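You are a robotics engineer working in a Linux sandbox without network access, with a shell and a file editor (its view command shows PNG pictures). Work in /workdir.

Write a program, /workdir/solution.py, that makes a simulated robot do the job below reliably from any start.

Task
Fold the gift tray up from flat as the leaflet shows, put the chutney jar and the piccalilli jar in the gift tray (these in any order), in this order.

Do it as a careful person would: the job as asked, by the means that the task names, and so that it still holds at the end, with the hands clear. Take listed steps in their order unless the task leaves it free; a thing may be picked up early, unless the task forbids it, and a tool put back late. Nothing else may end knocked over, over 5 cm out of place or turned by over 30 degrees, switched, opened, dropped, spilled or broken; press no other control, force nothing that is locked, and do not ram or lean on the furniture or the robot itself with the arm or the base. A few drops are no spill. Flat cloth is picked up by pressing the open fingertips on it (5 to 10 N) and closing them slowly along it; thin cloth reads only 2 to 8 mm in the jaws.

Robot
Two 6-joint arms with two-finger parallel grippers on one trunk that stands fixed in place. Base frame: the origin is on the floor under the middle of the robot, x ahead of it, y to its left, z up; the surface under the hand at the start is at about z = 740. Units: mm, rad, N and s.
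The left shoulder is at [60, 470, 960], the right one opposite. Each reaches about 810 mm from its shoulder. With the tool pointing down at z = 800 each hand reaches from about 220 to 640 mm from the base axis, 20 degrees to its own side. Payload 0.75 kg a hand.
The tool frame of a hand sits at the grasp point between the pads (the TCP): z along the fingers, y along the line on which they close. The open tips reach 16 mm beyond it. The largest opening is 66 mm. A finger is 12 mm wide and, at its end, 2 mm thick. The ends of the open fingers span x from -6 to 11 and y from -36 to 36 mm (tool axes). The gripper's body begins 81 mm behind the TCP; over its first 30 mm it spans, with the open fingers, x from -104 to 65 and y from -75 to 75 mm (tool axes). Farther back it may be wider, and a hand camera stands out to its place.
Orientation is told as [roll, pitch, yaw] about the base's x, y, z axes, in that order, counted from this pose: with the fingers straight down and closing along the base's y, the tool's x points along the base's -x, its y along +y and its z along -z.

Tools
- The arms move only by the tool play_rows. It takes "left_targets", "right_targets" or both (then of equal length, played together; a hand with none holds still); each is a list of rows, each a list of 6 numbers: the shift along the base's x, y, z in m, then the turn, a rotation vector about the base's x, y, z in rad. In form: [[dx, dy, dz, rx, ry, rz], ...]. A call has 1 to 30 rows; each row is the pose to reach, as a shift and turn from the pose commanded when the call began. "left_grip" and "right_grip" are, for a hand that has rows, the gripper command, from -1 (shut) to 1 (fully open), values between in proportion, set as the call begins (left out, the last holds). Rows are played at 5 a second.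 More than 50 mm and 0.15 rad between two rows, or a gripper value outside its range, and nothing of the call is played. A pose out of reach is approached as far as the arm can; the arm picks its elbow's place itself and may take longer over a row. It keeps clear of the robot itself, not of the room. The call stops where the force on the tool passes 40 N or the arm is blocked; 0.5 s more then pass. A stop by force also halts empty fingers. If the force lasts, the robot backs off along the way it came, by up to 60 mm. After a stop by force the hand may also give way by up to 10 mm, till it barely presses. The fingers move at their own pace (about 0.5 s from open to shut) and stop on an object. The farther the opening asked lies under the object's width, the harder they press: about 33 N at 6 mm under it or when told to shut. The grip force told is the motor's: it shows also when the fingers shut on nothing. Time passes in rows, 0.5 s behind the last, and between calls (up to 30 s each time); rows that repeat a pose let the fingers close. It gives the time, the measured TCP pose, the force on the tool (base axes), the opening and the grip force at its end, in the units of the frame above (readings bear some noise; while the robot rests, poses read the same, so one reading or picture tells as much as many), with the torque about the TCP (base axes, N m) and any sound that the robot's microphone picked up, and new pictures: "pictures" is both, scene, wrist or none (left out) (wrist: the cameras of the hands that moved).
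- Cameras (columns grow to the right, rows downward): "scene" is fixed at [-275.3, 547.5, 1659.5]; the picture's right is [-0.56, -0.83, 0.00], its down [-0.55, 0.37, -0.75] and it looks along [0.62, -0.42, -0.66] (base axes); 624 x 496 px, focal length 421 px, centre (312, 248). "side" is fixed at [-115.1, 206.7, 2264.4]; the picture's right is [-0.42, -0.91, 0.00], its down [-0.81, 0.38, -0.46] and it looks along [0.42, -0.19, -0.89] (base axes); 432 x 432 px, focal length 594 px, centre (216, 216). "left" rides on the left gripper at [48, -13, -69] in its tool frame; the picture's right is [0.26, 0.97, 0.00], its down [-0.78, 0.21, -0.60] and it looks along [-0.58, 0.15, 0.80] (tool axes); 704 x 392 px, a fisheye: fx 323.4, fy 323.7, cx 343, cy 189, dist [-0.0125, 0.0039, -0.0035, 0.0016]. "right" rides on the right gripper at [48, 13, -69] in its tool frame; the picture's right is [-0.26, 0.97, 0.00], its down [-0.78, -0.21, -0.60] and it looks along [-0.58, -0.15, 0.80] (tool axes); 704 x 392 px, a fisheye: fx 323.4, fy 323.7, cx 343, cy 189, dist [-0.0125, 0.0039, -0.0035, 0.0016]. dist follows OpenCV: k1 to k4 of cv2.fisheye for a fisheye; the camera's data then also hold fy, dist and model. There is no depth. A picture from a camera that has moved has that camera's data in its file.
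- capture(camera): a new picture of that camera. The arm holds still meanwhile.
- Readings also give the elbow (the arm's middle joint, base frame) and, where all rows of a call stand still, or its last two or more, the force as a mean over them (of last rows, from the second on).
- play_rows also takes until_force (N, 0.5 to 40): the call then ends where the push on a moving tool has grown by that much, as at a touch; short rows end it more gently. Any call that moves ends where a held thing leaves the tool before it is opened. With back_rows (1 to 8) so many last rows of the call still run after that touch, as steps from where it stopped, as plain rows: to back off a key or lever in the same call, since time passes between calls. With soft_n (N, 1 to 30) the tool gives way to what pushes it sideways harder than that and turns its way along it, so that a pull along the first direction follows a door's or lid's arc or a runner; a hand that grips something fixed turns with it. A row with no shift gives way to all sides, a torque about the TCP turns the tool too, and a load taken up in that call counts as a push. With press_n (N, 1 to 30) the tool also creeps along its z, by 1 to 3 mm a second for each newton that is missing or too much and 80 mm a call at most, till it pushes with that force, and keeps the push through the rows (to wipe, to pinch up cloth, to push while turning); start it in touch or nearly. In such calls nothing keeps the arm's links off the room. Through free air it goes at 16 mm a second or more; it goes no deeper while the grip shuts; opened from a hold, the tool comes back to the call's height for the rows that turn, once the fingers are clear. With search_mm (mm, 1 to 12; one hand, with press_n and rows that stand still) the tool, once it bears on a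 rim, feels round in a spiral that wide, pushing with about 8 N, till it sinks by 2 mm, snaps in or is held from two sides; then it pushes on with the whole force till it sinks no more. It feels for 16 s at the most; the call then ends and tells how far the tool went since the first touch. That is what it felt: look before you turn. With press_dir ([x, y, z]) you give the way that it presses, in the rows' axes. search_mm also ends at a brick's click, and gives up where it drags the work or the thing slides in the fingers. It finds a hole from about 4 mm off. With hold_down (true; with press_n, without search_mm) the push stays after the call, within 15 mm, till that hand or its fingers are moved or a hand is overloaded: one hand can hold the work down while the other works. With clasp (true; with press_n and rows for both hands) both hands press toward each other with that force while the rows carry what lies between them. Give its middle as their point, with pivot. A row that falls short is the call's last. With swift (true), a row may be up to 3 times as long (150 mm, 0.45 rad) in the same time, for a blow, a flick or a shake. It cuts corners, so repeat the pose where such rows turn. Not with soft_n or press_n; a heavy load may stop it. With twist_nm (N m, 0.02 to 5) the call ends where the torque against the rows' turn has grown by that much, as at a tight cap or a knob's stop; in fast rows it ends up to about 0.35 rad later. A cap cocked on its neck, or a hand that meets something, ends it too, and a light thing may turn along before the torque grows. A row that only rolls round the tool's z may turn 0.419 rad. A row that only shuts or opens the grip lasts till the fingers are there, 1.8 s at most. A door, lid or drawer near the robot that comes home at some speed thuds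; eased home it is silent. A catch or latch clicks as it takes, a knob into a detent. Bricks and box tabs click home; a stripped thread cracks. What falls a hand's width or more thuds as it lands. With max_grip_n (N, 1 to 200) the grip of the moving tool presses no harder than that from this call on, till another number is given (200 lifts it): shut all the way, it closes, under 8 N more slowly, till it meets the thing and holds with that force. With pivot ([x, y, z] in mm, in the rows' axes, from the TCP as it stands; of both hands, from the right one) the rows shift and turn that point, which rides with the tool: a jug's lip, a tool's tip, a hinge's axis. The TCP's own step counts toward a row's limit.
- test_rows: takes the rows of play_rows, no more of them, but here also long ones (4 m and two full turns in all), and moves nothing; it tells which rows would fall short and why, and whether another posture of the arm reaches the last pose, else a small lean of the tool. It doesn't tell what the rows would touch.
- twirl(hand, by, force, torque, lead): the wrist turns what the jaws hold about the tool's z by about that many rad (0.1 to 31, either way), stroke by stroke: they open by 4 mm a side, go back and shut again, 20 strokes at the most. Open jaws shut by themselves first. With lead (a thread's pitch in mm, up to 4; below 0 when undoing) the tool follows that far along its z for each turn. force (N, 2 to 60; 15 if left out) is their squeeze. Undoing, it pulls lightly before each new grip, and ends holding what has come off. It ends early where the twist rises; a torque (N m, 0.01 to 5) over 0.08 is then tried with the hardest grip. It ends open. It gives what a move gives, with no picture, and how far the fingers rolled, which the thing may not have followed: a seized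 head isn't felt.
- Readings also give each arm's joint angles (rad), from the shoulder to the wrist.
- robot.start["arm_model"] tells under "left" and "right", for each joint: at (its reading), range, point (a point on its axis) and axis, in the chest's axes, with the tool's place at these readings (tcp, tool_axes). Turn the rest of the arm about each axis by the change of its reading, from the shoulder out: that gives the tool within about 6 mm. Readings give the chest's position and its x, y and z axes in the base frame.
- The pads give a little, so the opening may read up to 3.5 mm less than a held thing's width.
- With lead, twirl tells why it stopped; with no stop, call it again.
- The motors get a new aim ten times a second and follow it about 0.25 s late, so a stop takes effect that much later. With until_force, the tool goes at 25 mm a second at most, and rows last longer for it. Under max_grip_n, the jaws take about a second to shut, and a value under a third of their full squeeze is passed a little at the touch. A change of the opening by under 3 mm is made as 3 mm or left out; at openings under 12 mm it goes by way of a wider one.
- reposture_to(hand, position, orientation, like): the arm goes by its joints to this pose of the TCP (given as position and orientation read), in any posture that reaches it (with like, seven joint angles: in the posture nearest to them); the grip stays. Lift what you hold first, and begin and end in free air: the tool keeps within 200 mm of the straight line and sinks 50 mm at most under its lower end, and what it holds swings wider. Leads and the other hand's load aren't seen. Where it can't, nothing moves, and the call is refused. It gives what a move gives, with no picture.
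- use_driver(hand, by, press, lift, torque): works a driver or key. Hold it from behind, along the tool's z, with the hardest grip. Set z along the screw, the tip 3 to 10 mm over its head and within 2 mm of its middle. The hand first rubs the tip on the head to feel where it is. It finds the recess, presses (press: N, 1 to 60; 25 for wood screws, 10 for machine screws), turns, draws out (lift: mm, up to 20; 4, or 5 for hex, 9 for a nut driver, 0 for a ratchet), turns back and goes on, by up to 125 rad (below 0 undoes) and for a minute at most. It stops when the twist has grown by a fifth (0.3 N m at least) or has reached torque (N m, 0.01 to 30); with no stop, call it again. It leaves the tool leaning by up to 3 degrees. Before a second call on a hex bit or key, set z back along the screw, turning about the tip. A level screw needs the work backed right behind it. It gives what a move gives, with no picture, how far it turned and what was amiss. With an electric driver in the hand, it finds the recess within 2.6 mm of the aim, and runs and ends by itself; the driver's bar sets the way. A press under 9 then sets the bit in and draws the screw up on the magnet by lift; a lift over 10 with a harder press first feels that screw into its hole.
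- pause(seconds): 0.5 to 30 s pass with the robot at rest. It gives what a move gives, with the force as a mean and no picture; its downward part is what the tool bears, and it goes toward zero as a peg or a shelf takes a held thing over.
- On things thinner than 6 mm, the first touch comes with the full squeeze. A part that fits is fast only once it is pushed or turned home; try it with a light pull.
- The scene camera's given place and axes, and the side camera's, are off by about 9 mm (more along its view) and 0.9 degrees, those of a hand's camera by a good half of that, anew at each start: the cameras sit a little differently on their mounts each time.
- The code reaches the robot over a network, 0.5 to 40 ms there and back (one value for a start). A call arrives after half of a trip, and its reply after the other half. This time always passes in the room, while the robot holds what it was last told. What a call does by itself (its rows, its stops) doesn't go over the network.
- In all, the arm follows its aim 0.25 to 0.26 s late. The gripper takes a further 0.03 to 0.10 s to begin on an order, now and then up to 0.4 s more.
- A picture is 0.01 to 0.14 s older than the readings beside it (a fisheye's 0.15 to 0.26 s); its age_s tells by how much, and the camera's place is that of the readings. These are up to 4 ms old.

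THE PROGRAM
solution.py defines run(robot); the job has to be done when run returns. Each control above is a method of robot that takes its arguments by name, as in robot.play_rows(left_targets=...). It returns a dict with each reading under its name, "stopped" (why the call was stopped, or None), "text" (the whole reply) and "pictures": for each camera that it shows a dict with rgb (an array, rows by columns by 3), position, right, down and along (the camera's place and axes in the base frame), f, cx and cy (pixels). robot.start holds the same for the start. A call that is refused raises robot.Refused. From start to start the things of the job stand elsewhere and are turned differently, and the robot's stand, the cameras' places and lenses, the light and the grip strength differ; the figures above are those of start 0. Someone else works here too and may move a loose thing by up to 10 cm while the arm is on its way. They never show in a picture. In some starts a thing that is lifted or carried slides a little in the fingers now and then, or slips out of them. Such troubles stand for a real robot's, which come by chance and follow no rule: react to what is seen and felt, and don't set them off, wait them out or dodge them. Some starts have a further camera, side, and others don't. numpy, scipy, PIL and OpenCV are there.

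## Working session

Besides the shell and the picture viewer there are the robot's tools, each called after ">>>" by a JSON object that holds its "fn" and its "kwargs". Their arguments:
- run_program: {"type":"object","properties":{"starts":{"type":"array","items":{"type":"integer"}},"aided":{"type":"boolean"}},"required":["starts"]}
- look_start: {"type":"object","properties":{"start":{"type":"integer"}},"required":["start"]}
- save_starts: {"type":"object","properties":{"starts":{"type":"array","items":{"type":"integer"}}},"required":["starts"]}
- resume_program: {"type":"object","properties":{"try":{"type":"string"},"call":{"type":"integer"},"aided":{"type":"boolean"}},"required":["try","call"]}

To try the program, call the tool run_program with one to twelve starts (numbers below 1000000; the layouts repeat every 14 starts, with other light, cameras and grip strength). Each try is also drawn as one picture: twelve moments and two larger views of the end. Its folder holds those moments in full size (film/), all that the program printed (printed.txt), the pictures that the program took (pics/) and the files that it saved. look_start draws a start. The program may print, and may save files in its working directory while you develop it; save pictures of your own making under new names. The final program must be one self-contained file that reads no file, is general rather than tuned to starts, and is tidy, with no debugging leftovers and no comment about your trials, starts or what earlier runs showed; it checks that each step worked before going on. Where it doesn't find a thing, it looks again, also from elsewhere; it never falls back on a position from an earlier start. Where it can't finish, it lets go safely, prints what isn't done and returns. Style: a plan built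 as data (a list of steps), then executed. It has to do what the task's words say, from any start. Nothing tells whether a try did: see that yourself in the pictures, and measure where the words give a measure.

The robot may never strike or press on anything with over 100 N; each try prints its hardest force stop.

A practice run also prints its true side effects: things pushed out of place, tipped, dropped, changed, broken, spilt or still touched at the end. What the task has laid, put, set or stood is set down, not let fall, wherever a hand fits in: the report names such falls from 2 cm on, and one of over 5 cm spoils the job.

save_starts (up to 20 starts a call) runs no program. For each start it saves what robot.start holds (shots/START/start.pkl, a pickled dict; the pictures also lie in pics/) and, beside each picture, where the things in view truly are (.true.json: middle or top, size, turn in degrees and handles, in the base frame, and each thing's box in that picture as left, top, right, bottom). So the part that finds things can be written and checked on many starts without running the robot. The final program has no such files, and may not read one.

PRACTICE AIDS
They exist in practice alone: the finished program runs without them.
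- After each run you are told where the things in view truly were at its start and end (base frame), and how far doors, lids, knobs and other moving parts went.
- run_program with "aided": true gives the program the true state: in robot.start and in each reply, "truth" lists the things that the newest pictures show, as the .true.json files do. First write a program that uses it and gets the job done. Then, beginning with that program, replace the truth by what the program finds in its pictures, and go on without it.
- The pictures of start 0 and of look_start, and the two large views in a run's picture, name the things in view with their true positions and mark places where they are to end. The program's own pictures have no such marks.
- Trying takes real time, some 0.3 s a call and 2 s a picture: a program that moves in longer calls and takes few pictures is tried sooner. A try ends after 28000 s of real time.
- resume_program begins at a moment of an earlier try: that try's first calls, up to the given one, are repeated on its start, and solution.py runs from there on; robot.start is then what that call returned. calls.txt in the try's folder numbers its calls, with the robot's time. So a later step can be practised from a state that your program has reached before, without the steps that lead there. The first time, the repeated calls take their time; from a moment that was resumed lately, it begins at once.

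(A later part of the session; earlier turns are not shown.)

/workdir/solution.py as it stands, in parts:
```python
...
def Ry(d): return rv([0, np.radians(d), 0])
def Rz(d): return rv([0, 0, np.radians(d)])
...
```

```bash
cd /workdir
cat > src/a_math.py <<'E'
import cv2
import numpy as np
from scipy.ndimage import map_coordinates
from scipy.spatial.transform import Rotation

# ----------------------------------------------------------------------------
# Poses. Lengths are in mm. A pose is a 4 x 4 matrix. The "hand frame" sits at
# the TCP: y is the line on which the jaws close, z points back along the
# fingers, and it equals the base axes when the orientation reads [0, 0, 0].
# ----------------------------------------------------------------------------

HANDS = ("left", "right")
SIDE = {"left": 1.0, "right": -1.0}


def vec(*numbers):
    return np.array(numbers, float)


def unit(v):
    return v / (np.linalg.norm(v, axis=-1, keepdims=True) + 1e-12)


def turn(rotvec):
    return cv2.Rodrigues(np.array(rotvec, float))[0]


def rotvec(matrix):
    return Rotation.from_matrix(matrix).as_rotvec()


def about_x(degrees):
    return turn([np.radians(degrees), 0, 0])


def about_y(degrees):
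    return turn([0, np.radians(degrees), 0])


def about_z(degrees):
    return turn([0, 0, np.radians(degrees)])


def pose(position=(0, 0, 0), rotation=np.eye(3)):
    matrix = np.eye(4)
    matrix[:3, :3] = rotation
    matrix[:3, 3] = position
    return matrix


def inverse(matrix):
    return pose(-matrix[:3, :3].T @ matrix[:3, 3], matrix[:3, :3].T)


def carry(matrix, points):
    return np.asarray(points, float) @ matrix[:3, :3].T + matrix[:3, 3]


def nudge(six):
    return pose(six[:3], turn(six[3:6]))


def heading(matrix):
    return np.degrees(np.arctan2(matrix[1, 0], matrix[0, 0]))


def wrap(degrees, period=360.0):
    return (degrees + period / 2) % period - period / 2


def read_pose(reply, hand):
    rotation = Rotation.from_euler("xyz", reply[hand + "_orientation"]).as_matrix()
    return pose(reply[hand + "_position"], rotation)

E
cat > src/b_vision.py <<'E'

# ----------------------------------------------------------------------------
# Pictures
# ----------------------------------------------------------------------------


class View:
    """A picture with its lens, and its pose as the robot gives it."""

    def __init__(self, picture):
        self.rgb = np.asarray(picture["rgb"]).astype(np.float32)
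        self.red = self.rgb[..., 0]
        self.pale = (self.rgb[..., 1] + 1) / (self.red + 2)  # low on the red card
        self.focal = vec(picture["f"], picture.get("fy", picture["f"]))
        self.centre = vec(picture["cx"], picture["cy"])
        self.dist = picture["dist"] if picture.get("model") == "fisheye" else None
        axes = np.array([picture[k] for k in ("right", "down", "along")], float).T
        self.pose = pose(picture["position"], Rotation.from_matrix(axes).as_matrix())
        self.usable = np.ones(self.red.shape, np.uint8)

    def _bent(self, angle):
        k, a = self.dist, angle * angle
        return angle * (1 + a * (k[0] + a * (k[1] + a * (k[2] + a * k[3]))))

    def project(self, points):
        """Pixels of points given in the camera's axes."""
        if self.dist is None:
            depth = np.maximum(points[..., 2:], 1.0)
            return self.centre + self.focal * points[..., :2] / depth
        radius = np.hypot(points[..., 0], points[..., 1]) + 1e-9
        angle = np.minimum(np.arctan2(radius, points[..., 2]), 1.5)
        return self.centre + self.focal * points[..., :2] * (self._bent(angle) / radius)[..., None]

    def rays(self, pixels):
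        """Unit directions, in the camera's axes, of pixels."""
        flat = (np.asarray(pixels, float) - self.centre) / self.focal
        if self.dist is None:
            return unit(np.concatenate([flat, np.ones_like(flat[..., :1])], -1))
        radius = np.linalg.norm(flat, axis=-1, keepdims=True) + 1e-9
        angle = radius.copy()
        for _ in range(4):
            angle += radius - self._bent(angle)
        return np.concatenate([flat / radius * np.sin(angle), np.cos(angle)], -1)

    @staticmethod
    def sample(image, pixels, order=1):
        return map_coordinates(image, [pixels[..., 1], pixels[..., 0]], order=order, cval=0)

    def cover(self, points, margin):
        """Marks the convex body with these corners (camera's axes) as hiding the scene."""
        steps = np.linspace(0, 1, 5)[:, None, None, None]
        dense = (points[:, None] * steps + points[None] * (1 - steps)).reshape(-1, 3)
        dense = dense[dense[:, 2] > 5]
        if len(dense) > 2:
            hull = cv2.convexHull(np.clip(self.project(dense), -3000, 3000).astype(np.int32))
            cv2.fillConvexPoly(self.usable, hull, 0)
            cv2.polylines(self.usable, [hull], True, 0, 2 * margin)


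def find_steps(view, image, pixels, normals, reach, accept):
    """Looks along each normal for the best step up in `image`.

    accept(inner, outer) gets the pixels on both sides of each candidate.
    Returns the places of the steps, and which of them were found.
    """
    offsets = np.arange(-reach - 3, reach + 3.01, 0.5)
    line = pixels[:, None] + normals[:, None] * offsets[None, :, None]
    values = view.sample(image, line)
    rise = values[:, 8:-4] - values[:, 4:-8]
    rise = rise * accept(line[:, 2:-10], line[:, 10:-2])
    best = np.argmax(rise * (1 - 0.4 * np.abs(offsets[6:-6]) / reach), axis=1)
    rows = np.arange(len(pixels))
    window = values[rows[:, None], best[:, None] + np.arange(3, 10)]
    slope = np.maximum(np.diff(window, axis=1), 0) ** 2 + 1e-12
    place = offsets[best + 6] + slope @ np.linspace(-1.25, 1.25, 6) / slope.sum(1)
    return pixels + normals * place[:, None], rise[rows, best] > 0


def fit_edges(predict, values, prior, spread, found, normals, scale):
    """Robust least squares: moves the predicted pixels onto the found edges."""
    values = values.copy()
    for _ in range(4):
        here = predict(values)
        miss = ((here - found) * normals).sum(1)
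        slopes = np.stack([((predict(values + 1e-3 * step) - here) * normals).sum(1) * 1e3
                           for step in np.diag(spread)], 1)
        weight = 1 / (1 + (miss / scale) ** 2) / (2 * scale) ** 2
        normal = slopes.T @ (slopes * weight[:, None]) + np.eye(len(values))
        values -= spread * np.linalg.solve(normal, slopes.T @ (miss * weight) + (values - prior) / spread)
    miss = ((predict(values) - found) * normals).sum(1)
    return values, miss, spread * np.sqrt(np.diag(np.linalg.inv(normal)))


# ----------------------------------------------------------------------------
# The gripper, in the hand frame. A finger's y counts from its pad outward.
# ----------------------------------------------------------------------------

TIP_NEAR, TIP_FAR = vec(-7.9, 0, -16), vec(1.8, 0, -16)
FINGER_EDGES = [(vec(-7.9, 1.95, -16), vec(-17.6, 22.4, 31.7), 12),
                (TIP_NEAR, TIP_FAR, 6),
                (TIP_FAR, vec(19, 4.7, 31.7), 12)]
FINGER_BLADE = np.array([TIP_NEAR, TIP_FAR, (-7.9, 2, -16), (1.8, 2, -16),
                         (-19, 5, 38), (-19, 25, 38), (27, 7, 55), (27, 28, 55)], float)
FINGER_HEEL = np.array([(x, y, z) for y in (5.5, 28)
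                        for x, z in ((-19, 34), (-29, 42), (-31, 50), (-26, 58), (27, 58))], float)


def on_finger(points, side, opening):
    return (points + vec(0, opening / 2, 0)) * vec(1, side, 1)


def calibrate_mount(view, mount, opening):
    """The pose of a hand camera in the hand frame, from its view of the open fingers."""
    points, along, inside = [], [], []
    for side in (1, -1):
        for start, end, count in FINGER_EDGES:
            for share in np.linspace(0.15, 0.8, count):
                points.append(on_finger(start + share * (end - start), side, opening))
                along.append(unit(end - start) * vec(1, side, 1))
                inside.append(on_finger(vec(-1, 5, 5), side, opening))
    points, along, inside = np.array(points), np.array(along), np.array(inside)

    def seen(values, what):
        return view.project(carry(inverse(mount @ nudge(values)), what))

    def dark_to_bright(inner, outer):
        low, high = view.sample(view.red, inner), view.sample(view.red, outer)
        return (low < 110) & (high > low + 45)

    values, spread = np.zeros(6), vec(7, 7, 7, 0.006, 0.006, 0.006)
    for reach in (45, 30, 16, 8, 4, 3):
        pixels = seen(values, points)
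        normals = unit(seen(values, points + along) - pixels)[:, ::-1] * vec(1, -1)
        normals *= np.sign(((pixels - seen(values, inside)) * normals).sum(1))[:, None]
        found, good = find_steps(view, view.red, pixels, normals, reach, dark_to_bright)
        if good.sum() < 30:
            return None
        values, miss, _ = fit_edges(lambda v: seen(v, points[good]), values, np.zeros(6), spread,
                                    found[good], normals[good], max(0.3, reach / 6))
    return mount @ nudge(values) if (np.abs(miss) < 0.7).sum() >= 50 else None


# ----------------------------------------------------------------------------
# The card. Its frame: origin on the table under the middle of the floor, x
# along the long walls, z up. A panel is named by its kind and by the signs of
# the end (x) and the side (y) where it lies.
# ----------------------------------------------------------------------------

CARD = 2.0
WALL_HINGE, WALL_EDGE, EAR_HINGE = 56.0, 108.0, 83.4
END_HINGE, TOP_HINGE, FLAP_HINGE, FLAP_EDGE = 85.7, 137.8, 142.5, 193.1


def build_panels():
    """name: (parent, point on the crease, its axis, outline when flat)."""
    def across(*half):
        return list(half) + [(x, -y) for x, y in reversed(half)]

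    panels = {"floor": (None, None, None, np.array(across((-END_HINGE, WALL_HINGE), (END_HINGE, WALL_HINGE))))}
    for s in (1, -1):
        wall = [(-EAR_HINGE, WALL_HINGE), (-EAR_HINGE, WALL_EDGE), (EAR_HINGE, WALL_EDGE), (EAR_HINGE, WALL_HINGE)]
        panels["wall", s] = ("floor", vec(0, s * WALL_HINGE, 1), vec(s, 0, 0), np.array(wall) * (1, s))
    for e in (1, -1):
        axis = vec(0, -e, 0)
        ear = [(EAR_HINGE, 58.7), (EAR_HINGE, 106.5), (110.4, 104.8), (135.3, 90.7), (135.3, 62), (132, 58.7)]
        for s in (1, -1):
            panels["ear", e, s] = (("wall", s), vec(e * EAR_HINGE, 0, 1), axis, np.array(ear) * (e, s))
        parent = "floor"
        for kind, near, far in (("end", (END_HINGE, 57.1), (TOP_HINGE, 57.1)),
                                ("top", (TOP_HINGE, 53.9), (FLAP_HINGE, 53.7)),
                                ("flap", (FLAP_HINGE, 53.7), (FLAP_EDGE, 50.9))):
            panels[kind, e] = (parent, vec(e * near[0], 0, 1), axis, np.array(across(near, far)) * (e, 1))
            parent = (kind, e)
    return panels


PANELS = build_panels()
NAMES = list(PANELS)
CREASES = NAMES[1:]
SLOTS = [np.array([(79.7, 18.3), (79.7, 41.4), (82.9, 41.4), (82.9, 18.3)]) * (e, s)
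         for e in (1, -1) for s in (1, -1)]


def outline_sides(outline):
    """Start, end and outward normal of each side of a convex outline."""
    ends = np.roll(outline, -1, 0)
    normals = unit(ends - outline)[:, ::-1] * (1, -1)
    return outline, ends, normals * np.sign(((outline - outline.mean(0)) * normals).sum(1))[:, None]


def build_edge_points():
    """Points along all edges: panel, place when flat, outward normal, whether on a slot."""
    rows = []
    shapes = [(i, PANELS[name][3], 1) for i, name in enumerate(NAMES)] + [(0, slot, -1) for slot in SLOTS]
    for index, outline, sign in shapes:
        for start, end, normal in zip(*outline_sides(outline)):
            count = int(np.linalg.norm(end - start) / 5.5)
            for share in (np.arange(count) + 1) / (count + 1):
                x, y = start + share * (end - start)
                if not (abs(x) > FLAP_EDGE - 0.1 and 17 < abs(y) < 43):  # not on the tabs
                    rows.append((index, x, y, 1, *(sign * normal), 0, sign < 0))
    rows = np.array(rows, float)
    return rows[:, 0].astype(int), rows[:, 1:4], rows[:, 4:7], rows[:, 7] > 0


EDGE_PANEL, EDGE_POINT, EDGE_NORMAL, EDGE_IN_SLOT = build_edge_points()
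PANEL_SIDES = [outline_sides(PANELS[name][3]) for name in NAMES]


def panel_poses(angles):
    """Where each panel goes from its flat place, for crease angles in degrees."""
    poses = {"floor": np.eye(4)}
    for name in CREASES:
        parent, point, axis, _ = PANELS[name]
        rotation = turn(axis * np.radians(angles[name]))
        poses[name] = poses[parent] @ pose(point - rotation @ point, rotation)
    return poses


def ray_hits(poses, rays):
    """Distance along each ray (from the origin) to each panel; inf where it misses."""
    depths = np.full((len(rays), len(NAMES)), np.inf)
    for index, (starts, _, normals) in enumerate(PANEL_SIDES):
        back = inverse(poses[index])
        origin, way = back[:3, 3], rays @ back[:3, :3].T
        depth = (1 - origin[2]) / (way[:, 2] + 1e-12)
        spot = origin[:2] + way[:, :2] * depth[:, None]
        inside = (spot @ normals.T < (starts * normals).sum(1) + 0.01).all(1) & (depth > 0)
        depths[inside, index] = depth[inside]
    return depths


class Fit:
    """The card as matched to one picture: its pose and crease angles, and how well they match."""

    def __init__(self, view, card, angles, free, place_spread, reaches):
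        """free: {crease: spread in degrees}; place_spread: 3 in mm, 3 in degrees (card axes)."""
        self.view, self.first, self.given, self.free = view, card, dict(angles), list(free)
        prior = np.concatenate([np.zeros(6), [angles[name] for name in free]])
        spread = np.concatenate([place_spread[:3], np.radians(place_spread[3:]), list(free.values())])
        values, doubt = prior.copy(), spread
        self.count, self.share = 0, 0.0
        for reach in reaches:
            panels, points, pixels, normals = self._outline(values, reach)
            found, good = find_steps(view, view.pale, pixels, normals, reach, self._card_to_ground)
            if good.sum() < 12:
                self.count, self.share = 0, 0.0
                break
            values, miss, doubt = fit_edges(
                lambda v: view.project(self._placed(self._poses(v), panels[good], points[good])),
                values, prior, spread, found[good], normals[good], max(0.4, reach / 5))
            self.count = int((np.abs(miss) < 1.2).sum())
            self.share = self.count / len(pixels)
            self.shown = pixels, found[good][np.abs(miss) < 1.2]
        self.card, self.angles = self._state(values)
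        self.place_doubt = float(np.linalg.norm(doubt[:3]))
        self.doubt = dict(zip(self.free, doubt[6:]))

    def _state(self, values):
        return self.first @ nudge(values), {**self.given, **dict(zip(self.free, values[6:]))}

    def _poses(self, values):
        card, angles = self._state(values)
        return inverse(self.view.pose) @ card @ np.array(list(panel_poses(angles).values()))

    @staticmethod
    def _placed(poses, panels, points):
        return np.einsum("nij,nj->ni", poses[panels, :3, :3], points) + poses[panels, :3, 3]

    def _card_to_ground(self, inner, outer):
        view = self.view
        return ((view.sample(view.pale, inner) < 0.46) & (view.sample(view.pale, outer) > 0.55)
                & (view.sample(view.red, inner) > 45) & (view.sample(view.red, outer) > 75)
                & (view.sample(view.usable, outer, 0) > 0))

    def _outline(self, values, reach):
        """The edge points that should show against the ground, with their pixels and normals."""
        view, poses, panels = self.view, self._poses(values), EDGE_PANEL
        middle = self._placed(poses, panels, EDGE_POINT)
        facing = -np.sign((poses[panels, :3, 2] * middle).sum(1))
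        points = EDGE_POINT + facing[:, None] * vec(0, 0, 0.45 * CARD)
        placed = self._placed(poses, panels, points)
        pixels = view.project(placed)
        along = view.project(self._placed(poses, panels, points + np.cross(EDGE_NORMAL, (0, 0, 1)))) - pixels
        outward = view.project(self._placed(poses, panels, points + EDGE_NORMAL)) - pixels
        normals = unit(along)[:, ::-1] * (1, -1)
        width = (outward * normals).sum(1)
        normals *= np.sign(width)[:, None]
        beyond = ray_hits(poses, view.rays(view.project(middle) + 2.5 * normals))
        beyond[EDGE_IN_SLOT, 0] = np.inf
        within = ray_hits(poses, view.rays(view.project(middle) - 2.0 * normals))
        keep = np.isinf(beyond).all(1) & np.isfinite(within).any(1) & (placed[:, 2] > 10)
        keep &= ~EDGE_IN_SLOT | ((np.abs(width) > 0.9) & (reach <= 6))
        for shift in (-3, 3):
            probe = pixels + shift * normals
            keep &= (view.sample(view.usable, probe, 0) > 0) & (view.sample(view.red, probe) > 45)
        return panels[keep], points[keep], pixels[keep], normals[keep]

E
cat > tools/dv.py <<'E'
import json,pickle,glob,sys,time
for f in ('a_math','b_vision'): exec(open(f'/workdir/src/{f}.py').read())
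np.set_printoptions(precision=2,suppress=True,linewidth=200)
FLAT={n:0.0 for n in CREASES}
def loadpic(f):
    d=json.load(open(f.replace('.png','.json'))); d['rgb']=cv2.imread(f)[:,:,::-1].copy(); return d
def draw(view,card,angles,fit=None,sc=1):
    im=view.rgb.astype(np.uint8).copy(); im[view.usable==0,2]+=50
    im=cv2.resize(im,None,fx=sc,fy=sc,interpolation=cv2.INTER_CUBIC)
    for n,P in panel_poses(angles).items():
        o=PANELS[n][3]; o2=np.roll(o,-1,0); pts=np.concatenate([a+(b-a)*np.linspace(0,1,10)[:,None] for a,b in zip(o,o2)])
        uv=view.project(carry(inverse(view.pose)@card@P,np.c_[pts,np.ones(len(pts))]))
        cv2.polylines(im,[np.clip(((uv+.5)*sc-.5)*8,-1e5,1e5).astype(np.int32)],True,(0,255,255),1,cv2.LINE_AA,3)
    if fit is not None and hasattr(fit,'shown'):
        for p in fit.shown[1]: cv2.circle(im,tuple(((p+.5)*sc).astype(int)),2,(0,255,0),-1)
    return im
def sheet(ims,cols,f='/workdir/view/a.png'):
    h=max(i.shape[0] for i in ims);w=max(i.shape[1] for i in ims)
    M=np.zeros((h*((len(ims)+cols-1)//cols),w*cols,3),np.uint8)
    for k,i in enumerate(ims): M[(k//cols)*h:(k//cols)*h+i.shape[0],(k%cols)*w:(k%cols)*w+i.shape[1]]=i
    cv2.imwrite(f,M[:,:,::-1])
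def maskfingers(v,mount,w):
    for s in(1,-1):
        for part in(FINGER_BLADE,FINGER_HEEL): v.cover(carry(inverse(mount),on_finger(part,s,w)),3)
E
cat > /tmp/t.py <<'E'
exec(open('/workdir/tools/dv.py').read())
ims=[]
for s in range(14):
    st=pickle.load(open(f'/workdir/shots/{s}/start.pkl','rb'))
    T=[t for t in json.load(open(f'/workdir/shots/{s}/pics/000_side.true.json'))['things'] if t['name']=='gift tray'][0]
    card=pose((*T['centre'][:2],740),about_z(T['yaw']))
    for h in HANDS:
        v=View(st['pictures'][h]); H=read_pose(st,h); t=time.time()
        m=calibrate_mount(v,inverse(H)@v.pose,66)
        if m is None: print(s,h,'no mount'); continue
        v.pose=H@m; maskfingers(v,m,66)
        f=Fit(v,card,FLAT,{},vec(20,20,15,3,3,5),(40,25,15,8,5,3,2))
        Ht=card@inverse(f.card)@H
        print(s,h,m[:3,3],f.count,'%.2f %.2f'%(f.share,f.place_doubt),'true-read',Ht[:3,3]-H[:3,3],np.degrees(rotvec(Ht[:3,:3]@H[:3,:3].T)),'%.2f'%(time.time()-t))
        if s in(2,5): ims.append(draw(v,f.card,f.angles,f))
sheet(ims,2)
L=pickle.load(open('/workdir/runs/004_start2/log.pkl','rb')); card=pose((474,33,740),about_z(91))
v=View(L[0]['r']['pictures']['right']);H=read_pose(L[0]['r'],'right');m=calibrate_mount(v,inverse(H)@v.pose,66)
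for l in L:
    r=l['r']
    if 'right' in r.get('pictures',{}) and 'time' in r:
        v=View(r['pictures']['right']);H=read_pose(r,'right');v.pose=H@m;maskfingers(v,m,66)
        f=Fit(v,card,FLAT,{},vec(20,20,15,3,3,5),(40,25,15,8,5,3,2));Ht=card@inverse(f.card)@H
        print(H[:3,3],f.count,'%.2f %.2f'%(f.share,f.place_doubt),'true-read',Ht[:3,3]-H[:3,3],np.degrees(rotvec(Ht[:3,:3]@H[:3,:3].T)))
E
python3 /tmp/t.py
```

```text
0 left no mount
0 right [-50.58  12.09  73.94] 136 1.00 0.66 true-read [  2.62 -12.17   3.4 ] [-3.28  1.71 -4.63] 0.07
1 left [-49.36 -13.68  70.16] 102 1.00 0.97 true-read [0.73 3.82 3.23] [-0.56  2.52  2.29] 0.08
1 right [-50.25  14.27  78.54] 59 1.00 1.29 true-read [-3.05 -2.09  4.61] [1.83 3.24 0.03] 0.08
2 left [-50.04 -12.73  80.32] 69 1.00 0.79 true-read [1.67 0.86 1.36] [ 2.05 -0.58 -1.55] 0.08
2 right [-39.09  16.97  66.01] 75 1.00 0.50 true-read [ 0.68 -2.69  0.91] [-0.69  1.21  2.83] 0.07
3 left [-47.47 -14.13  67.08] 133 1.00 0.59 true-read [-4.07 -6.82  1.63] [-1.79 -0.42  0.4 ] 0.09
3 right [-42.38  13.23  65.92] 96 1.00 1.02 true-read [-1.51  1.47  0.51] [ 2.23  1.78 -2.23] 0.08
4 left [-38.03  -8.8   62.35] 56 1.00 5.17 true-read [-2.86  4.04  1.14] [-0.9   2.24  0.77] 0.07
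4 right [-56.61   8.13  75.64] 72 1.00 2.10 true-read [-0.68  2.47  0.63] [-1.08 -1.73  3.2 ] 0.08
5 left [-52.72 -16.19  70.95] 100 1.00 1.41 true-read [-2.61 -1.48  3.55] [-2.75  1.19  4.98] 0.08
5 right [-46.54  13.05  68.58] 100 1.00 0.97 true-read [-5.94  6.42  2.11] [ 3.02  0.66 -0.67] 0.08
6 left [-40.5  -11.26  69.22] 35 1.00 15.56 true-read [ 6.06 12.36 -7.55] [-0.19 -1.75  0.29] 0.08
6 right no mount
7 left [-50.13  -7.84  62.58] 99 1.00 0.54 true-read [-2.08 -3.53  2.26] [-1.5  -0.8  -3.53] 0.08
7 right [-47.71  16.12  71.01] 81 1.00 0.79 true-read [ 3.59 -2.36 -0.03] [-2.39 -1.2  -1.1 ] 0.09
8 left [-46.81 -13.83  77.45] 81 1.00 1.37 true-read [ 1.6  -0.28  1.49] [ 2.27 -1.53 -5.98] 0.08
8 right [-51.95  14.64  76.62] 91 1.00 0.64 true-read [-2.93  5.39  1.83] [ 2.35 -1.23 -3.81] 0.07
9 left no mount
9 right [-46.63  14.93  71.03] 38 1.00 3.83 true-read [-3.28  1.54  1.72] [-1.2  -0.14 -1.96] 0.07
10 left [-42.14 -12.5   66.96] 75 1.00 0.80 true-read [0.75 3.6  0.61] [ 0.75  1.49 -1.71] 0.08
10 right [-52.16  16.22  72.87] 76 1.00 5.39 true-read [3.77 5.2  2.64] [-3.68 -3.31  7.02] 0.08
11 left [-45.   -13.35  76.82] 89 1.00 1.69 true-read [-1.4   5.82 -0.25] [0.91 1.19 4.34] 0.08
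11 right [-47.18  20.52  71.22] 54 1.00 3.09 true-read [-0.21  0.17  2.59] [-2.23 -1.47  2.31] 0.07
12 left [-47.81 -11.17  67.93] 128 1.00 0.73 true-read [-4.08 -4.85  6.15] [-2.22  0.82 -4.97] 0.08
12 right [-51.46   9.98  72.61] 106 1.00 1.05 true-read [-2.54 -1.39  1.1 ] [2.7  2.43 2.02] 0.09
13 left [-43.39 -10.02  74.27] 80 1.00 0.55 true-read [-2.86 -4.62  3.4 ] [-1.17 -0.64  2.18] 0.09
13 right [-50.07  12.35  70.09] 121 0.99 0.60 true-read [ 0.41 -1.24  2.51] [1.61 2.4  3.47] 0.09
[ 396.3 -127.9  970.8] 75 1.00 0.50 true-read [ 0.68 -2.69  0.91] [-0.69  1.21  2.83]
[419.6 -62.4 941.3] 116 1.00 0.47 true-read [ 1.35 -3.47  1.21] [-0.72  1.08  2.88]
[428.4 -59.8 864. ] 125 0.89 0.26 true-read [ 1.39 -4.15  0.65] [-0.58  1.    2.97]
[449.1 -90.2 805.3] 105 0.85 0.22 true-read [ 1.2  -3.75  0.89] [-0.66  1.34  2.81]
[ 464.2 -113.5  777.1] 43 0.98 1.03 true-read [ 1.03 -3.12  0.3 ] [-0.46  1.33  2.7 ]
[ 396.3 -103.3  790.9] 72 0.87 0.70 true-read [ 1.53 -3.33  1.11] [-0.41  1.57  2.75]
[ 466.  -162.3  778.3] 106 0.88 0.33 true-read [ 0.44 -0.2   0.72] [ 0.36 -0.49  2.88]
```

View /workdir/view/a.png

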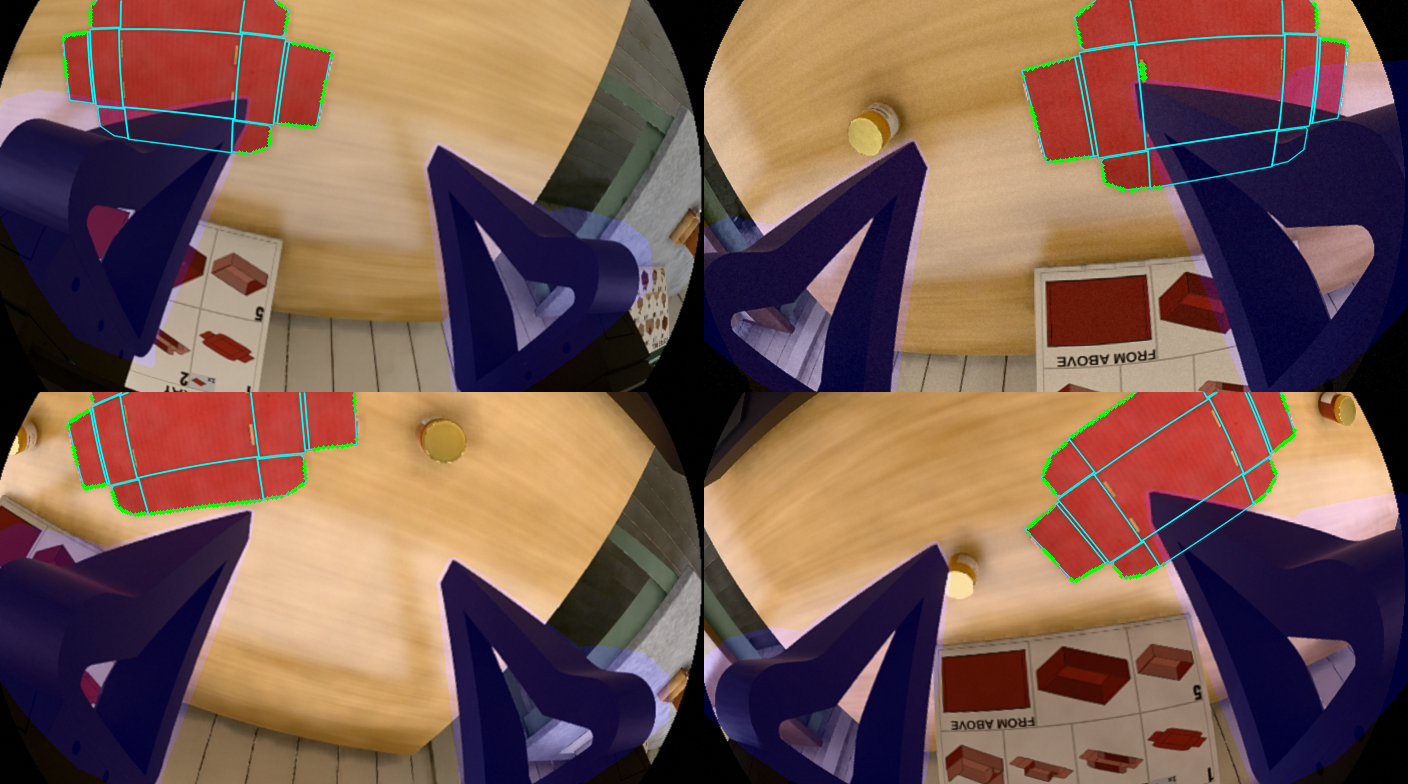

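```bash
cd /workdir; cat > src/xlib.py <<'E'

import pickle
np.set_printoptions(precision=1, suppress=True, linewidth=220)
A = vec; Rx, Ry, Rz = about_x, about_y, about_z
I3 = np.eye(3)
LOG = []
FLAT = {n: 0.0 for n in CREASES}
FLIP = np.diag([-1.0, 1.0, -1.0])
def ik(h, P):
    T = P[:3, :3] @ FLIP
    w = P[:3, 3] - 199.7 * T[:, 2] - A(60, 470 * SIDE[h], 960)
    a1 = np.arctan2(w[1], w[0]); r = np.hypot(w[0], w[1]); d = np.linalg.norm(w)
    l1, l2, off = np.hypot(59.55, 300), 300.0, np.arctan2(59.55, 300)
    b = np.arccos(np.clip((d * d - l1 * l1 - l2 * l2) / (2 * l1 * l2), -1, 1))
    u = np.arctan2(r, w[2]) - np.arctan2(l2 * np.sin(b), l1 + l2 * np.cos(b))
    q2, q3 = u - off, b + off
    M = (turn([0, 0, a1]) @ turn([0, q2 + q3, 0])).T @ T
    q5 = np.arccos(np.clip(M[2, 2], -1, 1)); a4 = np.arctan2(M[1, 2], M[0, 2]); a6 = np.arctan2(M[2, 1], -M[2, 0])
    s = -SIDE[h]
    return A(s * a1, q2, q3, s * a4, q5, s * a6), d
def tipat(p, H, side=0, w=0.0):
    """hand pose whose fingertip (side +1/-1, or 0 = middle) lies at p"""
    return pose(np.asarray(p, float) - H @ A(-3, side * w / 2, -16), H)
class X:
    """all poses are 'true' poses; s.fix[h] = (dp, dR) maps read -> true"""
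    def __init__(s, robot, state=None):
        s.rb = robot; s.r = robot.start
        s.cmd = {h: read_pose(s.r, h) for h in HANDS}
        s.fix = {h: (np.zeros(3), I3) for h in HANDS}
        s.mount = {}
        if state: s.cmd, s.fix, s.mount = [{h: (tuple(map(np.array, v)) if isinstance(v, tuple) else np.array(v)) for h, v in d.items()} for d in state]
        s.n = 0
        s.keep('start', s.r)
    def state(s):
        f = lambda v: tuple(np.round(a, 5).tolist() for a in v) if isinstance(v, tuple) else np.round(v, 5).tolist()
        return [{h: f(v) for h, v in d.items()} for d in (s.cmd, s.fix, s.mount)]
    def keep(s, tag, r, kw=None):
        LOG.append(dict(n=s.n, tag=tag, r=dict(r), kw=kw, state=s.state())); s.n += 1
    def save(s): pickle.dump(LOG, open('log.pkl', 'wb'))
    def true(s, h, P): return pose(P[:3, 3] + s.fix[h][0], s.fix[h][1] @ P[:3, :3])
    def raw(s, h, P): return pose(P[:3, 3] - s.fix[h][0], s.fix[h][1].T @ P[:3, :3])
    def now(s, h): return s.true(h, read_pose(s.r, h))
    def aim(s, h): return s.true(h, s.cmd[h])
    def w(s, h): return s.r[h + '_gripper_width']
    def tip(s, h, side=0): return carry(s.now(h), A(-3, side * s.w(h) / 2, -16))
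    def path(s, tag='', step=30.0, astep=0.14, hold=0, grip=None, quiet=False, **kw):
        hands = [h for h in HANDS if h in kw]
        way = {h: kw.pop(h) for h in hands}
        for h in hands:
            if not isinstance(way[h], list): way[h] = [way[h]]
        rows = {h: [] for h in hands}
        cur = {h: s.cmd[h] for h in hands}
        for i in range(max(len(w) for w in way.values())):
            nx = {}
            for h in hands:
                w = way[h][min(i, len(way[h]) - 1)]
                nx[h] = cur[h] if w is None else s.raw(h, w)
            d = {h: (nx[h][:3, 3] - cur[h][:3, 3], rotvec(nx[h][:3, :3] @ cur[h][:3, :3].T)) for h in hands}
            n = max(1, *[int(np.ceil(max(np.linalg.norm(d[h][0]) / step, np.linalg.norm(d[h][1]) / astep) - 1e-6)) for h in hands])
            for h in hands: rows[h] += [pose(cur[h][:3, 3] + d[h][0] * k / n, turn(d[h][1] * k / n) @ cur[h][:3, :3]) for k in range(1, n + 1)]
            cur = nx
        for h in hands:
            rows[h] += [rows[h][-1]] * hold
            for P in rows[h]:
                q, dd = ik(h, P)
                if dd > 600 or q[1] > 1.21 or abs(q[5]) > 3.03: raise RuntimeError('reach %s %s %s %s %s' % (tag, h, P[:3, 3], q, dd))
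        N = len(rows[hands[0]])
        pics = kw.pop('pictures', None)
        for a in range(0, N, 30):
            args = dict(kw)
            for h in hands:
                C = s.cmd[h]
                args[h + '_targets'] = [[*map(float, (P[:3, 3] - C[:3, 3]) / 1000), *map(float, rotvec(P[:3, :3] @ C[:3, :3].T))] for P in rows[h][a:a + 30]]
                if grip and h in grip: args[h + '_grip'] = float(grip[h] / 33 - 1)
            if pics and a + 30 >= N: args['pictures'] = pics
            s.r = s.rb.play_rows(**args)
            for h in hands: s.cmd[h] = rows[h][a:a + 30][-1]
            bad = s.r['stopped'] or 'out of reach' in s.r['text']
            if bad or 'press_n' in kw:
                for h in hands: s.cmd[h] = read_pose(s.r, h)
            s.keep(tag, s.r, args)
            if bad: break
        if not quiet or bad: s.tell(tag, hands)
        return s.r
    def tell(s, tag, hands=HANDS):
        t = '%d %s' % (s.n - 1, tag)
        for h in hands:
            t += ' | %s tip%s e%s F%s w%.1f' % (h[0], s.tip(h), s.now(h)[:3, 3] - s.aim(h)[:3, 3], np.array(s.r[h + '_contact_force']), s.w(h))
        if s.r['stopped']: t += ' STOP ' + str(s.r['stopped'])
        for ln in s.r['text'].split('\n'):
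            if not ln.startswith(('time', 'left_', 'right_', 'chest', 'left joints', 'right joints', 'stops so', 'stopped')): t += ' // ' + ln[:160]
        print(t)
    def cap(s, cam, tag=''):
        r = s.rb.capture(camera=cam); s.keep('cap ' + cam + ' ' + tag, r); return r
    def truth(s, r=None):
        return {t['name'].replace('gift tray ', ''): t for t in (r or s.r).get('truth', [])}
    def angles(s, tag='', cam='side'):
        T = s.truth(s.cap(cam, tag))
        ab = lambda n: ''.join(w[0] for w in n.split())
        g = T.get('gift tray', {})
        print('   ', tag, g.get('centre'), g.get('yaw'), g.get('tilt'), ' '.join('%s=%.0f' % (ab(n), t['now']) for n, t in sorted(T.items()) if 'now' in t and abs(t['now']) > .5))
        if g: s.card = pose((*g['centre'][:2], 740), Rz(g['yaw']))
        return T
    def view(s, h):
        v = View(s.cap(h)['pictures'][h]); H = read_pose(s.r, h)
        if h not in s.mount: s.mount[h] = calibrate_mount(v, inverse(H) @ v.pose, s.w(h))
        v.pose = s.now(h) @ s.mount[h]
        for sd in (1, -1):
            for part in (FINGER_BLADE, FINGER_HEEL): v.cover(carry(inverse(s.mount[h]), on_finger(part, sd, s.w(h))), 3)
        return v
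    def calib(s, h, angles=FLAT, free={}, wide=True):
        f = Fit(s.view(h), s.card, angles, free, A(20, 20, 15, 3, 3, 5) if wide else A(4, 4, 4, 1.5, 1.5, 1.5), (40, 25, 15, 8, 5, 3, 2) if wide else (15, 8, 5, 3, 2))
        T = s.card @ inverse(f.card) @ s.now(h); H = read_pose(s.r, h)
        s.fix[h] = (T[:3, 3] - H[:3, 3], T[:3, :3] @ H[:3, :3].T)
        print('    calib', h, f.count, '%.2f' % f.place_doubt, s.fix[h][0], np.degrees(rotvec(s.fix[h][1])), 'tips', s.tip(h, 1), s.tip(h, -1))
        return f
    def settle(s, tag, n=2, **goal):
        for _ in range(n):
            s.path(tag, hold=1, quiet=True, **{h: pose(s.aim(h)[:3, 3] + (P[:3, 3] - s.now(h)[:3, 3]), P[:3, :3] @ s.now(h)[:3, :3].T @ s.aim(h)[:3, :3]) for h, P in goal.items()})
        s.tell(tag, list(goal))
def moved(P, *d): return pose(P[:3, 3] + A(*d), P[:3, :3])
E
cat > tools/mk.sh <<'E'
#!/bin/bash
cd /workdir; cat src/a_math.py src/b_vision.py "$@" > solution.py; python3 -m py_compile solution.py && echo built
E
cat > exp/e2.py <<'E'
def run(robot):
    x = X(robot)
    try:
        x.path('up', left=pose((380, 230, 930), Rz(-50)), right=pose((400, -150, 930), Rz(50)), hold=2, quiet=True)
        x.angles('start'); x.calib('left'); x.calib('right')
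        c = x.card[:3, 3]
        H = Rz(90) @ Ry(-20)
        x.path('over', right=tipat(c + A(0, 0, 40), H), left=pose((300, 330, 950), Rz(-50)), hold=2)
        x.calib('right')
        for z in (10, 0, -5, -10, -15, -20):
            x.path('down%d' % z, right=tipat(c + A(0, 0, z), H), hold=2, step=8)
        x.calib('right')
        x.path('drag', right=tipat(A(420, 0, 720), H), hold=2, step=10); x.angles('dragged')
        x.path('drag', right=tipat(A(370, -30, 720), Rz(45) @ Ry(-20)), hold=2, step=10, astep=0.08); x.angles('dragged'); x.calib('right')
        x.path('drag', right=tipat(A(390, -30, 720), Rz(0) @ Ry(-20)), hold=2, step=10, astep=0.08); x.angles('dragged'); x.calib('right')
        x.path('up', right=moved(x.aim('right'), 0, 0, 100), hold=2); x.angles('up'); x.calib('right')
    finally:
        x.save()
E
tools/mk.sh src/xlib.py exp/e2.py
```

```text
built
```

>>> {"fn": "run_program", "kwargs": {"starts": [2], "aided": true}}

```text
start 2: the program crashed; ended at 7 s after 7 calls; force stops 0; side effects: none; picture: runs/005_start2/film.png
truly, at the start (base frame, mm): gift tray middle [474.0, 33.0, 741.0], turned 91.0 degrees; chutney jar middle [283.0, 237.0, 762.0], turned -19.0 degrees; gift tray inside top [470.0, 33.0, 742.0], turned 91.0 degrees; piccalilli jar middle [439.0, -322.0, 762.0], turned -104.0 degrees; gift tray left back ear middle [395.0, -76.0, 741.0], turned to 0.0 degrees (shut 90.0, open 0.0); gift tray left inner wall middle [477.0, -135.0, 741.0], turned to -0.0 degrees (shut 90.0, open 0.0); gift tray left wall top middle [477.0, -107.0, 741.0], turned to -0.0 degrees (shut 90.0, open 0.0); gift tray left outer wall middle [476.0, -79.0, 741.0], turned to 0.0 degrees (shut 90.0, open 0.0); gift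 tray back wall middle [392.0, 32.0, 741.0], turned to -0.0 degrees (shut 90.0, open 0.0); gift tray left front ear middle [556.0, -73.0, 741.0], turned to -0.0 degrees (shut 90.0, open 0.0); gift tray right back ear middle [391.0, 139.0, 741.0], turned to -0.0 degrees (shut 90.0, open 0.0); gift tray right inner wall middle [470.0, 201.0, 741.0], turned to -0.0 degrees (shut 90.0, open 0.0); gift tray right wall top middle [471.0, 174.0, 741.0], turned to -0.0 degrees (shut 90.0, open 0.0); gift tray right outer wall middle [471.0, 145.0, 741.0], turned to 0.0 degrees (shut 90.0, open 0.0); gift tray front wall middle [556.0, 35.0, 741.0], turned to -0.0 degrees (shut 90.0, open 0.0); gift tray right front ear middle [552.0, 143.0, 741.0], turned to -0.0 degrees (shut 90.0, open 0.0)
truly, at the end (base frame, mm): gift tray middle [474.0, 33.0, 741.0], turned 91.0 degrees; chutney jar middle [283.0, 237.0, 762.0], turned -19.0 degrees; gift tray inside top [470.0, 33.0, 742.0], turned 91.0 degrees; piccalilli jar middle [439.0, -322.0, 762.0], turned -104.0 degrees; gift tray back wall middle [392.0, 32.0, 741.0], turned to -0.0 degrees (shut 90.0, open 0.0); gift tray front wall middle [556.0, 35.0, 741.0], turned to -0.0 degrees (shut 90.0, open 0.0); gift tray left outer wall middle [476.0, -79.0, 741.0], turned to 0.0 degrees (shut 90.0, open 0.0); gift tray right outer wall middle [471.0, 145.0, 741.0], turned to 0.0 degrees (shut 90.0, open 0.0); gift tray left back ear middle [395.0, -76.0, 741.0], turned to 0.0 degrees (shut 90.0, open 0.0); gift tray left front ear middle [556.0, -73.0, 741.0], turned to -0.0 degrees (shut 90.0, open 0.0); gift tray left wall top middle [477.0, -107.0, 741.0], turned to -0.0 degrees (shut 90.0, open 0.0); gift tray right back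 ear middle [391.0, 139.0, 741.0], turned to -0.0 degrees (shut 90.0, open 0.0); gift tray right front ear middle [552.0, 143.0, 741.0], turned to -0.0 degrees (shut 90.0, open 0.0); gift tray right wall top middle [471.0, 174.0, 741.0], turned to -0.0 degrees (shut 90.0, open 0.0); gift tray left inner wall middle [477.0, -135.0, 741.0], turned to -0.0 degrees (shut 90.0, open 0.0); gift tray right inner wall middle [470.0, 201.0, 741.0], turned to -0.0 degrees (shut 90.0, open 0.0)
truly, parts that move: gift tray left back ear turns from 90 (shut) to 0 (open) degrees: 0 at the start, 0 to 0 on the way, 0 at the end; gift tray left inner wall turns from 90 (shut) to 0 (open) degrees: -0 at the start, -0 to -0 on the way, -0 at the end; gift tray left wall top turns from 90 (shut) to 0 (open) degrees: -0 at the start, -0 to -0 on the way, -0 at the end; gift tray left outer wall turns from 90 (shut) to 0 (open) degrees: 0 at the start, 0 to 0 on the way, 0 at the end; gift tray back wall turns from 90 (shut) to 0 (open) degrees: -0 at the start, -0 to -0 on the way, -0 at the end; gift tray left front ear turns from 90 (shut) to 0 (open) degrees: -0 at the start, -0 to -0 on the way, -0 at the end; gift tray right back ear turns from 90 (shut) to 0 (open) degrees: -0 at the start, -0 to -0 on the way, -0 at the end; gift tray right inner wall turns from 90 (shut) to 0 (open) degrees: -0 at the start, -0 to -0 on the way, -0 at the end
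    start [474.0, 33.0, 741.0] 91.0 0 
    calib left 105 1.05 [2.  1.9 1.5] [ 1.8 -0.7 -2. ] tips [405.7 254.9 920.7] [353.7 214.2 919.8]
    calib right 122 0.68 [ 1.5 -3.1  1.4] [-0.6  1.5  2.8] tips [ 371.7 -135.6  910.8] [ 424.1 -175.6  908.6]
5 over | l tip[297.8 331.7 935.2] e[-0.1 -0.5  1.2] F[ 3.8 -2.7  0.5] w66.0 | r tip[472.9  29.5 779.8] e[-0.6 -3.4 -0.2] F[-9.9 -9.3  1.1] w66.0
    calib right 84 0.56 [ 2.4 -3.  -0.7] [-0.6  0.2  3.1] tips [441.2  29.6 777.9] [507.2  29.8 777.5]
7 down10 | r tip[471.5  30.8 749.5] e[-2.1 -2.2 -0.5] F[-1.1 -0.5  1. ] w66.0
Traceback (most recent call last):
  File "solution.py", line 504, in run
    x.path('down%d' % z, right=tipat(c + A(0, 0, z), H), hold=2, step=8)
    ~~~~~~^^^^^^^^^^^^^^^^^^^^^^^^^^^^^^^^^^^^^^^^^^^^^^^^^^^^^^^^^^^^^^
  File "solution.py", line 438, in path
    if dd > 600 or q[1] > 1.21 or abs(q[5]) > 3.03: raise RuntimeError('reach %s %s %s %s %s' % (tag, h, P[:3, 3], q, dd))
                                                    ^^^^^^^^^^^^^^^^^^^^^^^^^^^^^^^^^^^^^^^^^^^^^^^^^^^^^^^^^^^^^^^^^^^^^^
RuntimeError: reach down0 right [471.6  33.4 756.8] [ 0.8  1.2  0.6  0.3  1.1 -0.8] 594.8354931876834
```

```bash
cd /workdir; sed -i 's/Ry(-20)/Ry(-30)/g' exp/e2.py; tools/mk.sh src/xlib.py exp/e2.py
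```

```text
built
```

>>> {"fn": "run_program", "kwargs": {"starts": [2], "aided": true}}

```text
start 2: the program ran to its end; ended at 23 s after 24 calls; force stops 0; side effects: none; picture: runs/006_start2/film.png
truly, at the start (base frame, mm): gift tray middle [474.0, 33.0, 741.0], turned 91.0 degrees; chutney jar middle [283.0, 237.0, 762.0], turned -19.0 degrees; gift tray inside top [470.0, 33.0, 742.0], turned 91.0 degrees; piccalilli jar middle [439.0, -322.0, 762.0], turned -104.0 degrees; gift tray left back ear middle [395.0, -76.0, 741.0], turned to 0.0 degrees (shut 90.0, open 0.0); gift tray left inner wall middle [477.0, -135.0, 741.0], turned to -0.0 degrees (shut 90.0, open 0.0); gift tray left wall top middle [477.0, -107.0, 741.0], turned to -0.0 degrees (shut 90.0, open 0.0); gift tray left outer wall middle [476.0, -79.0, 741.0], turned to 0.0 degrees (shut 90.0, open 0.0); gift tray back wall middle [392.0, 32.0, 741.0], turned to -0.0 degrees (shut 90.0, open 0.0); gift tray left front ear middle [556.0, -73.0, 741.0], turned to -0.0 degrees (shut 90.0, open 0.0); gift tray right back ear middle [391.0, 139.0, 741.0], turned to -0.0 degrees (shut 90.0, open 0.0); gift tray right inner wall middle [470.0, 201.0, 741.0], turned to -0.0 degrees (shut 90.0, open 0.0); gift tray right wall top middle [471.0, 174.0, 741.0], turned to -0.0 degrees (shut 90.0, open 0.0); gift tray right outer wall middle [471.0, 145.0, 741.0], turned to 0.0 degrees (shut 90.0, open 0.0); gift tray front wall middle [556.0, 35.0, 741.0], turned to -0.0 degrees (shut 90.0, open 0.0); gift tray right front ear middle [552.0, 143.0, 741.0], turned to -0.0 degrees (shut 90.0, open 0.0)
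truly, at the end (base frame, mm): gift tray middle [407.0, -12.0, 741.0], turned 72.0 degrees; chutney jar middle [283.0, 237.0, 762.0], turned -19.0 degrees; gift tray inside top [403.0, -11.0, 742.0], turned 72.0 degrees; piccalilli jar middle [439.0, -322.0, 762.0], turned -104.0 degrees; gift tray back wall middle [329.0, 13.0, 741.0], turned to 0.3 degrees (shut 90.0, open 0.0); gift tray left outer wall middle [373.0, -119.0, 741.0], turned to 0.0 degrees (shut 90.0, open 0.0); gift tray left back ear middle [298.0, -90.0, 741.0], turned to 0.2 degrees (shut 90.0, open 0.0); gift tray front wall middle [485.0, -37.0, 741.0], turned to 0.4 degrees (shut 90.0, open 0.0); gift tray left wall top middle [364.0, -146.0, 741.0], turned to -0.0 degrees (shut 90.0, open 0.0); gift tray left front ear middle [451.0, -139.0, 741.0], turned to 0.3 degrees (shut 90.0, open 0.0); gift tray left inner wall middle [356.0, -172.0, 741.0], turned to 0.0 degrees (shut 90.0, open 0.0); gift tray right outer wall middle [441.0, 94.0, 741.0], turned to 0.1 degrees (shut 90.0, open 0.0); gift tray right back ear middle [364.0, 115.0, 741.0], turned to 0.4 degrees (shut 90.0, open 0.0); gift tray right front ear middle [517.0, 66.0, 741.0], turned to 0.1 degrees (shut 90.0, open 0.0); gift tray right wall top middle [450.0, 121.0, 741.0], turned to -0.1 degrees (shut 90.0, open 0.0); gift tray right inner wall middle [459.0, 148.0, 741.0], turned to -0.1 degrees (shut 90.0, open 0.0)
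truly, parts that move: gift tray left back ear turns from 90 (shut) to 0 (open) degrees: 0 at the start, 0 to 0.3 on the way, 0.2 at the end; gift tray left inner wall turns from 90 (shut) to 0 (open) degrees: -0 at the start, -0 to -0 on the way, 0 at the end; gift tray left wall top turns from 90 (shut) to 0 (open) degrees: -0 at the start, -0 to -0 on the way, -0 at the end; gift tray left outer wall turns from 90 (shut) to 0 (open) degrees: 0 at the start, 0 to 0.8 on the way, 0 at the end; gift tray back wall turns from 90 (shut) to 0 (open) degrees: -0 at the start, -0 to 0.4 on the way, 0.3 at the end; gift tray left front ear turns from 90 (shut) to 0 (open) degrees: -0 at the start, -0 to 0.3 on the way, 0.3 at the end; gift tray right back ear turns from 90 (shut) to 0 (open) degrees: -0 at the start, -0 to 0.6 on the way, 0.4 at the end; gift tray right inner wall turns from 90 (shut) to 0 (open) degrees: -0 at the start, -0.1 to -0 on the way, -0.1 at the end
    start [474.0, 33.0, 741.0] 91.0 0 
    calib left 105 1.05 [2.2 1.7 0.7] [ 1.9 -0.6 -2. ] tips [405.9 254.7 920.5] [353.8 214.2 919.7]
    calib right 122 0.68 [ 1.4 -3.1  1.3] [-0.6  1.5  2.9] tips [ 372.2 -135.2  911.7] [ 424.6 -175.3  909.6]
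5 over | l tip[297.6 331.5 935.2] e[-0.2 -0.6  1.1] F[ 3.8 -2.7  0.5] w66.0 | r tip[470.   29.9 779.8] e[-3.6 -3.1 -0.2] F[-7.9 -6.7  1.9] w66.0
    calib right 68 1.14 [ 2.  -3.7 -0.8] [-0.3 -0.4  3. ] tips [438.   29.  777.5] [504.   29.7 777.8]
7 down10 | r tip[469.8  31.  748.4] e[-3.7 -2.  -1.6] F[-7.3 -6.2  1.5] w66.0
8 down0 | r tip[471.7  32.2 745.1] e[-1.9 -0.9  5. ] F[-6.4 -6.9  6.6] w66.0
9 down-5 | r tip[472.9  33.3 744.8] e[-0.7  0.   9.7] F[-7.4 -7.1  9.3] w65.6
10 down-10 | r tip[474.7  34.6 744.2] e[ 1.   1.2 14.1] F[-7.7 -8.4 12.7] w65.6
11 down-15 | r tip[476.2  36.3 744.4] e[ 2.4  2.8 19.2] F[-7.5 -8.  15.7] w65.6
12 down-20 | r tip[478.  38. 744.] e[ 4.2  4.4 23.8] F[-5.4 -6.2 17.9] w66.0
    calib right 51 1.76 [ -5.9 -11.1  -0.2] [-0.2 -0.6  3. ] tips [437.2  30.3 744.7] [503.2  30.9 744.6]
14 drag | r tip[439.8   1.9 744.9] e[19.5  1.1 24.6] F[ 9.6  5.4 13.2] w66.0
    dragged [453.0, 15.0, 741.0] 88.0 0 low=1
16 drag | r tip[386.3 -22.2 746.6] e[15.9  6.8 26.2] F[ 4.   2.6 14. ] w66.0
    dragged [414.0, -3.0, 741.0] 74.0 0 rbe=1 row=1
    calib right 59 0.74 [ 3.1 -4.8 -3. ] [-2.2 -1.4  1.8] tips [372.6   7.1 743.4] [418.6 -40.1 744.1]
19 drag | r tip[397.3 -22.  742.1] e[ 6.7  7.4 21.9] F[ 2.4  1.8 14. ] w65.3
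    dragged [413.0, -5.0, 741.0] 73.0 0 
    calib right 38 1.94 [ 5.  -5.7 -0.3] [-2.5  0.3  2.2] tips [396.6   9.6 744.9] [400.9 -55.6 744.3]
22 up | r tip[388.6 -37.6 807.9] e[ -2.8  -6.3 -14.6] F[-0.4  1.2 -3.7] w66.0
    up [407.0, -12.0, 741.0] 72.0 0 
    calib right 74 0.40 [ 4.4 -6.  -0.4] [-2.1  1.1  2. ] tips [387.5  -4.9 807. ] [388.  -70.9 808.5]
```

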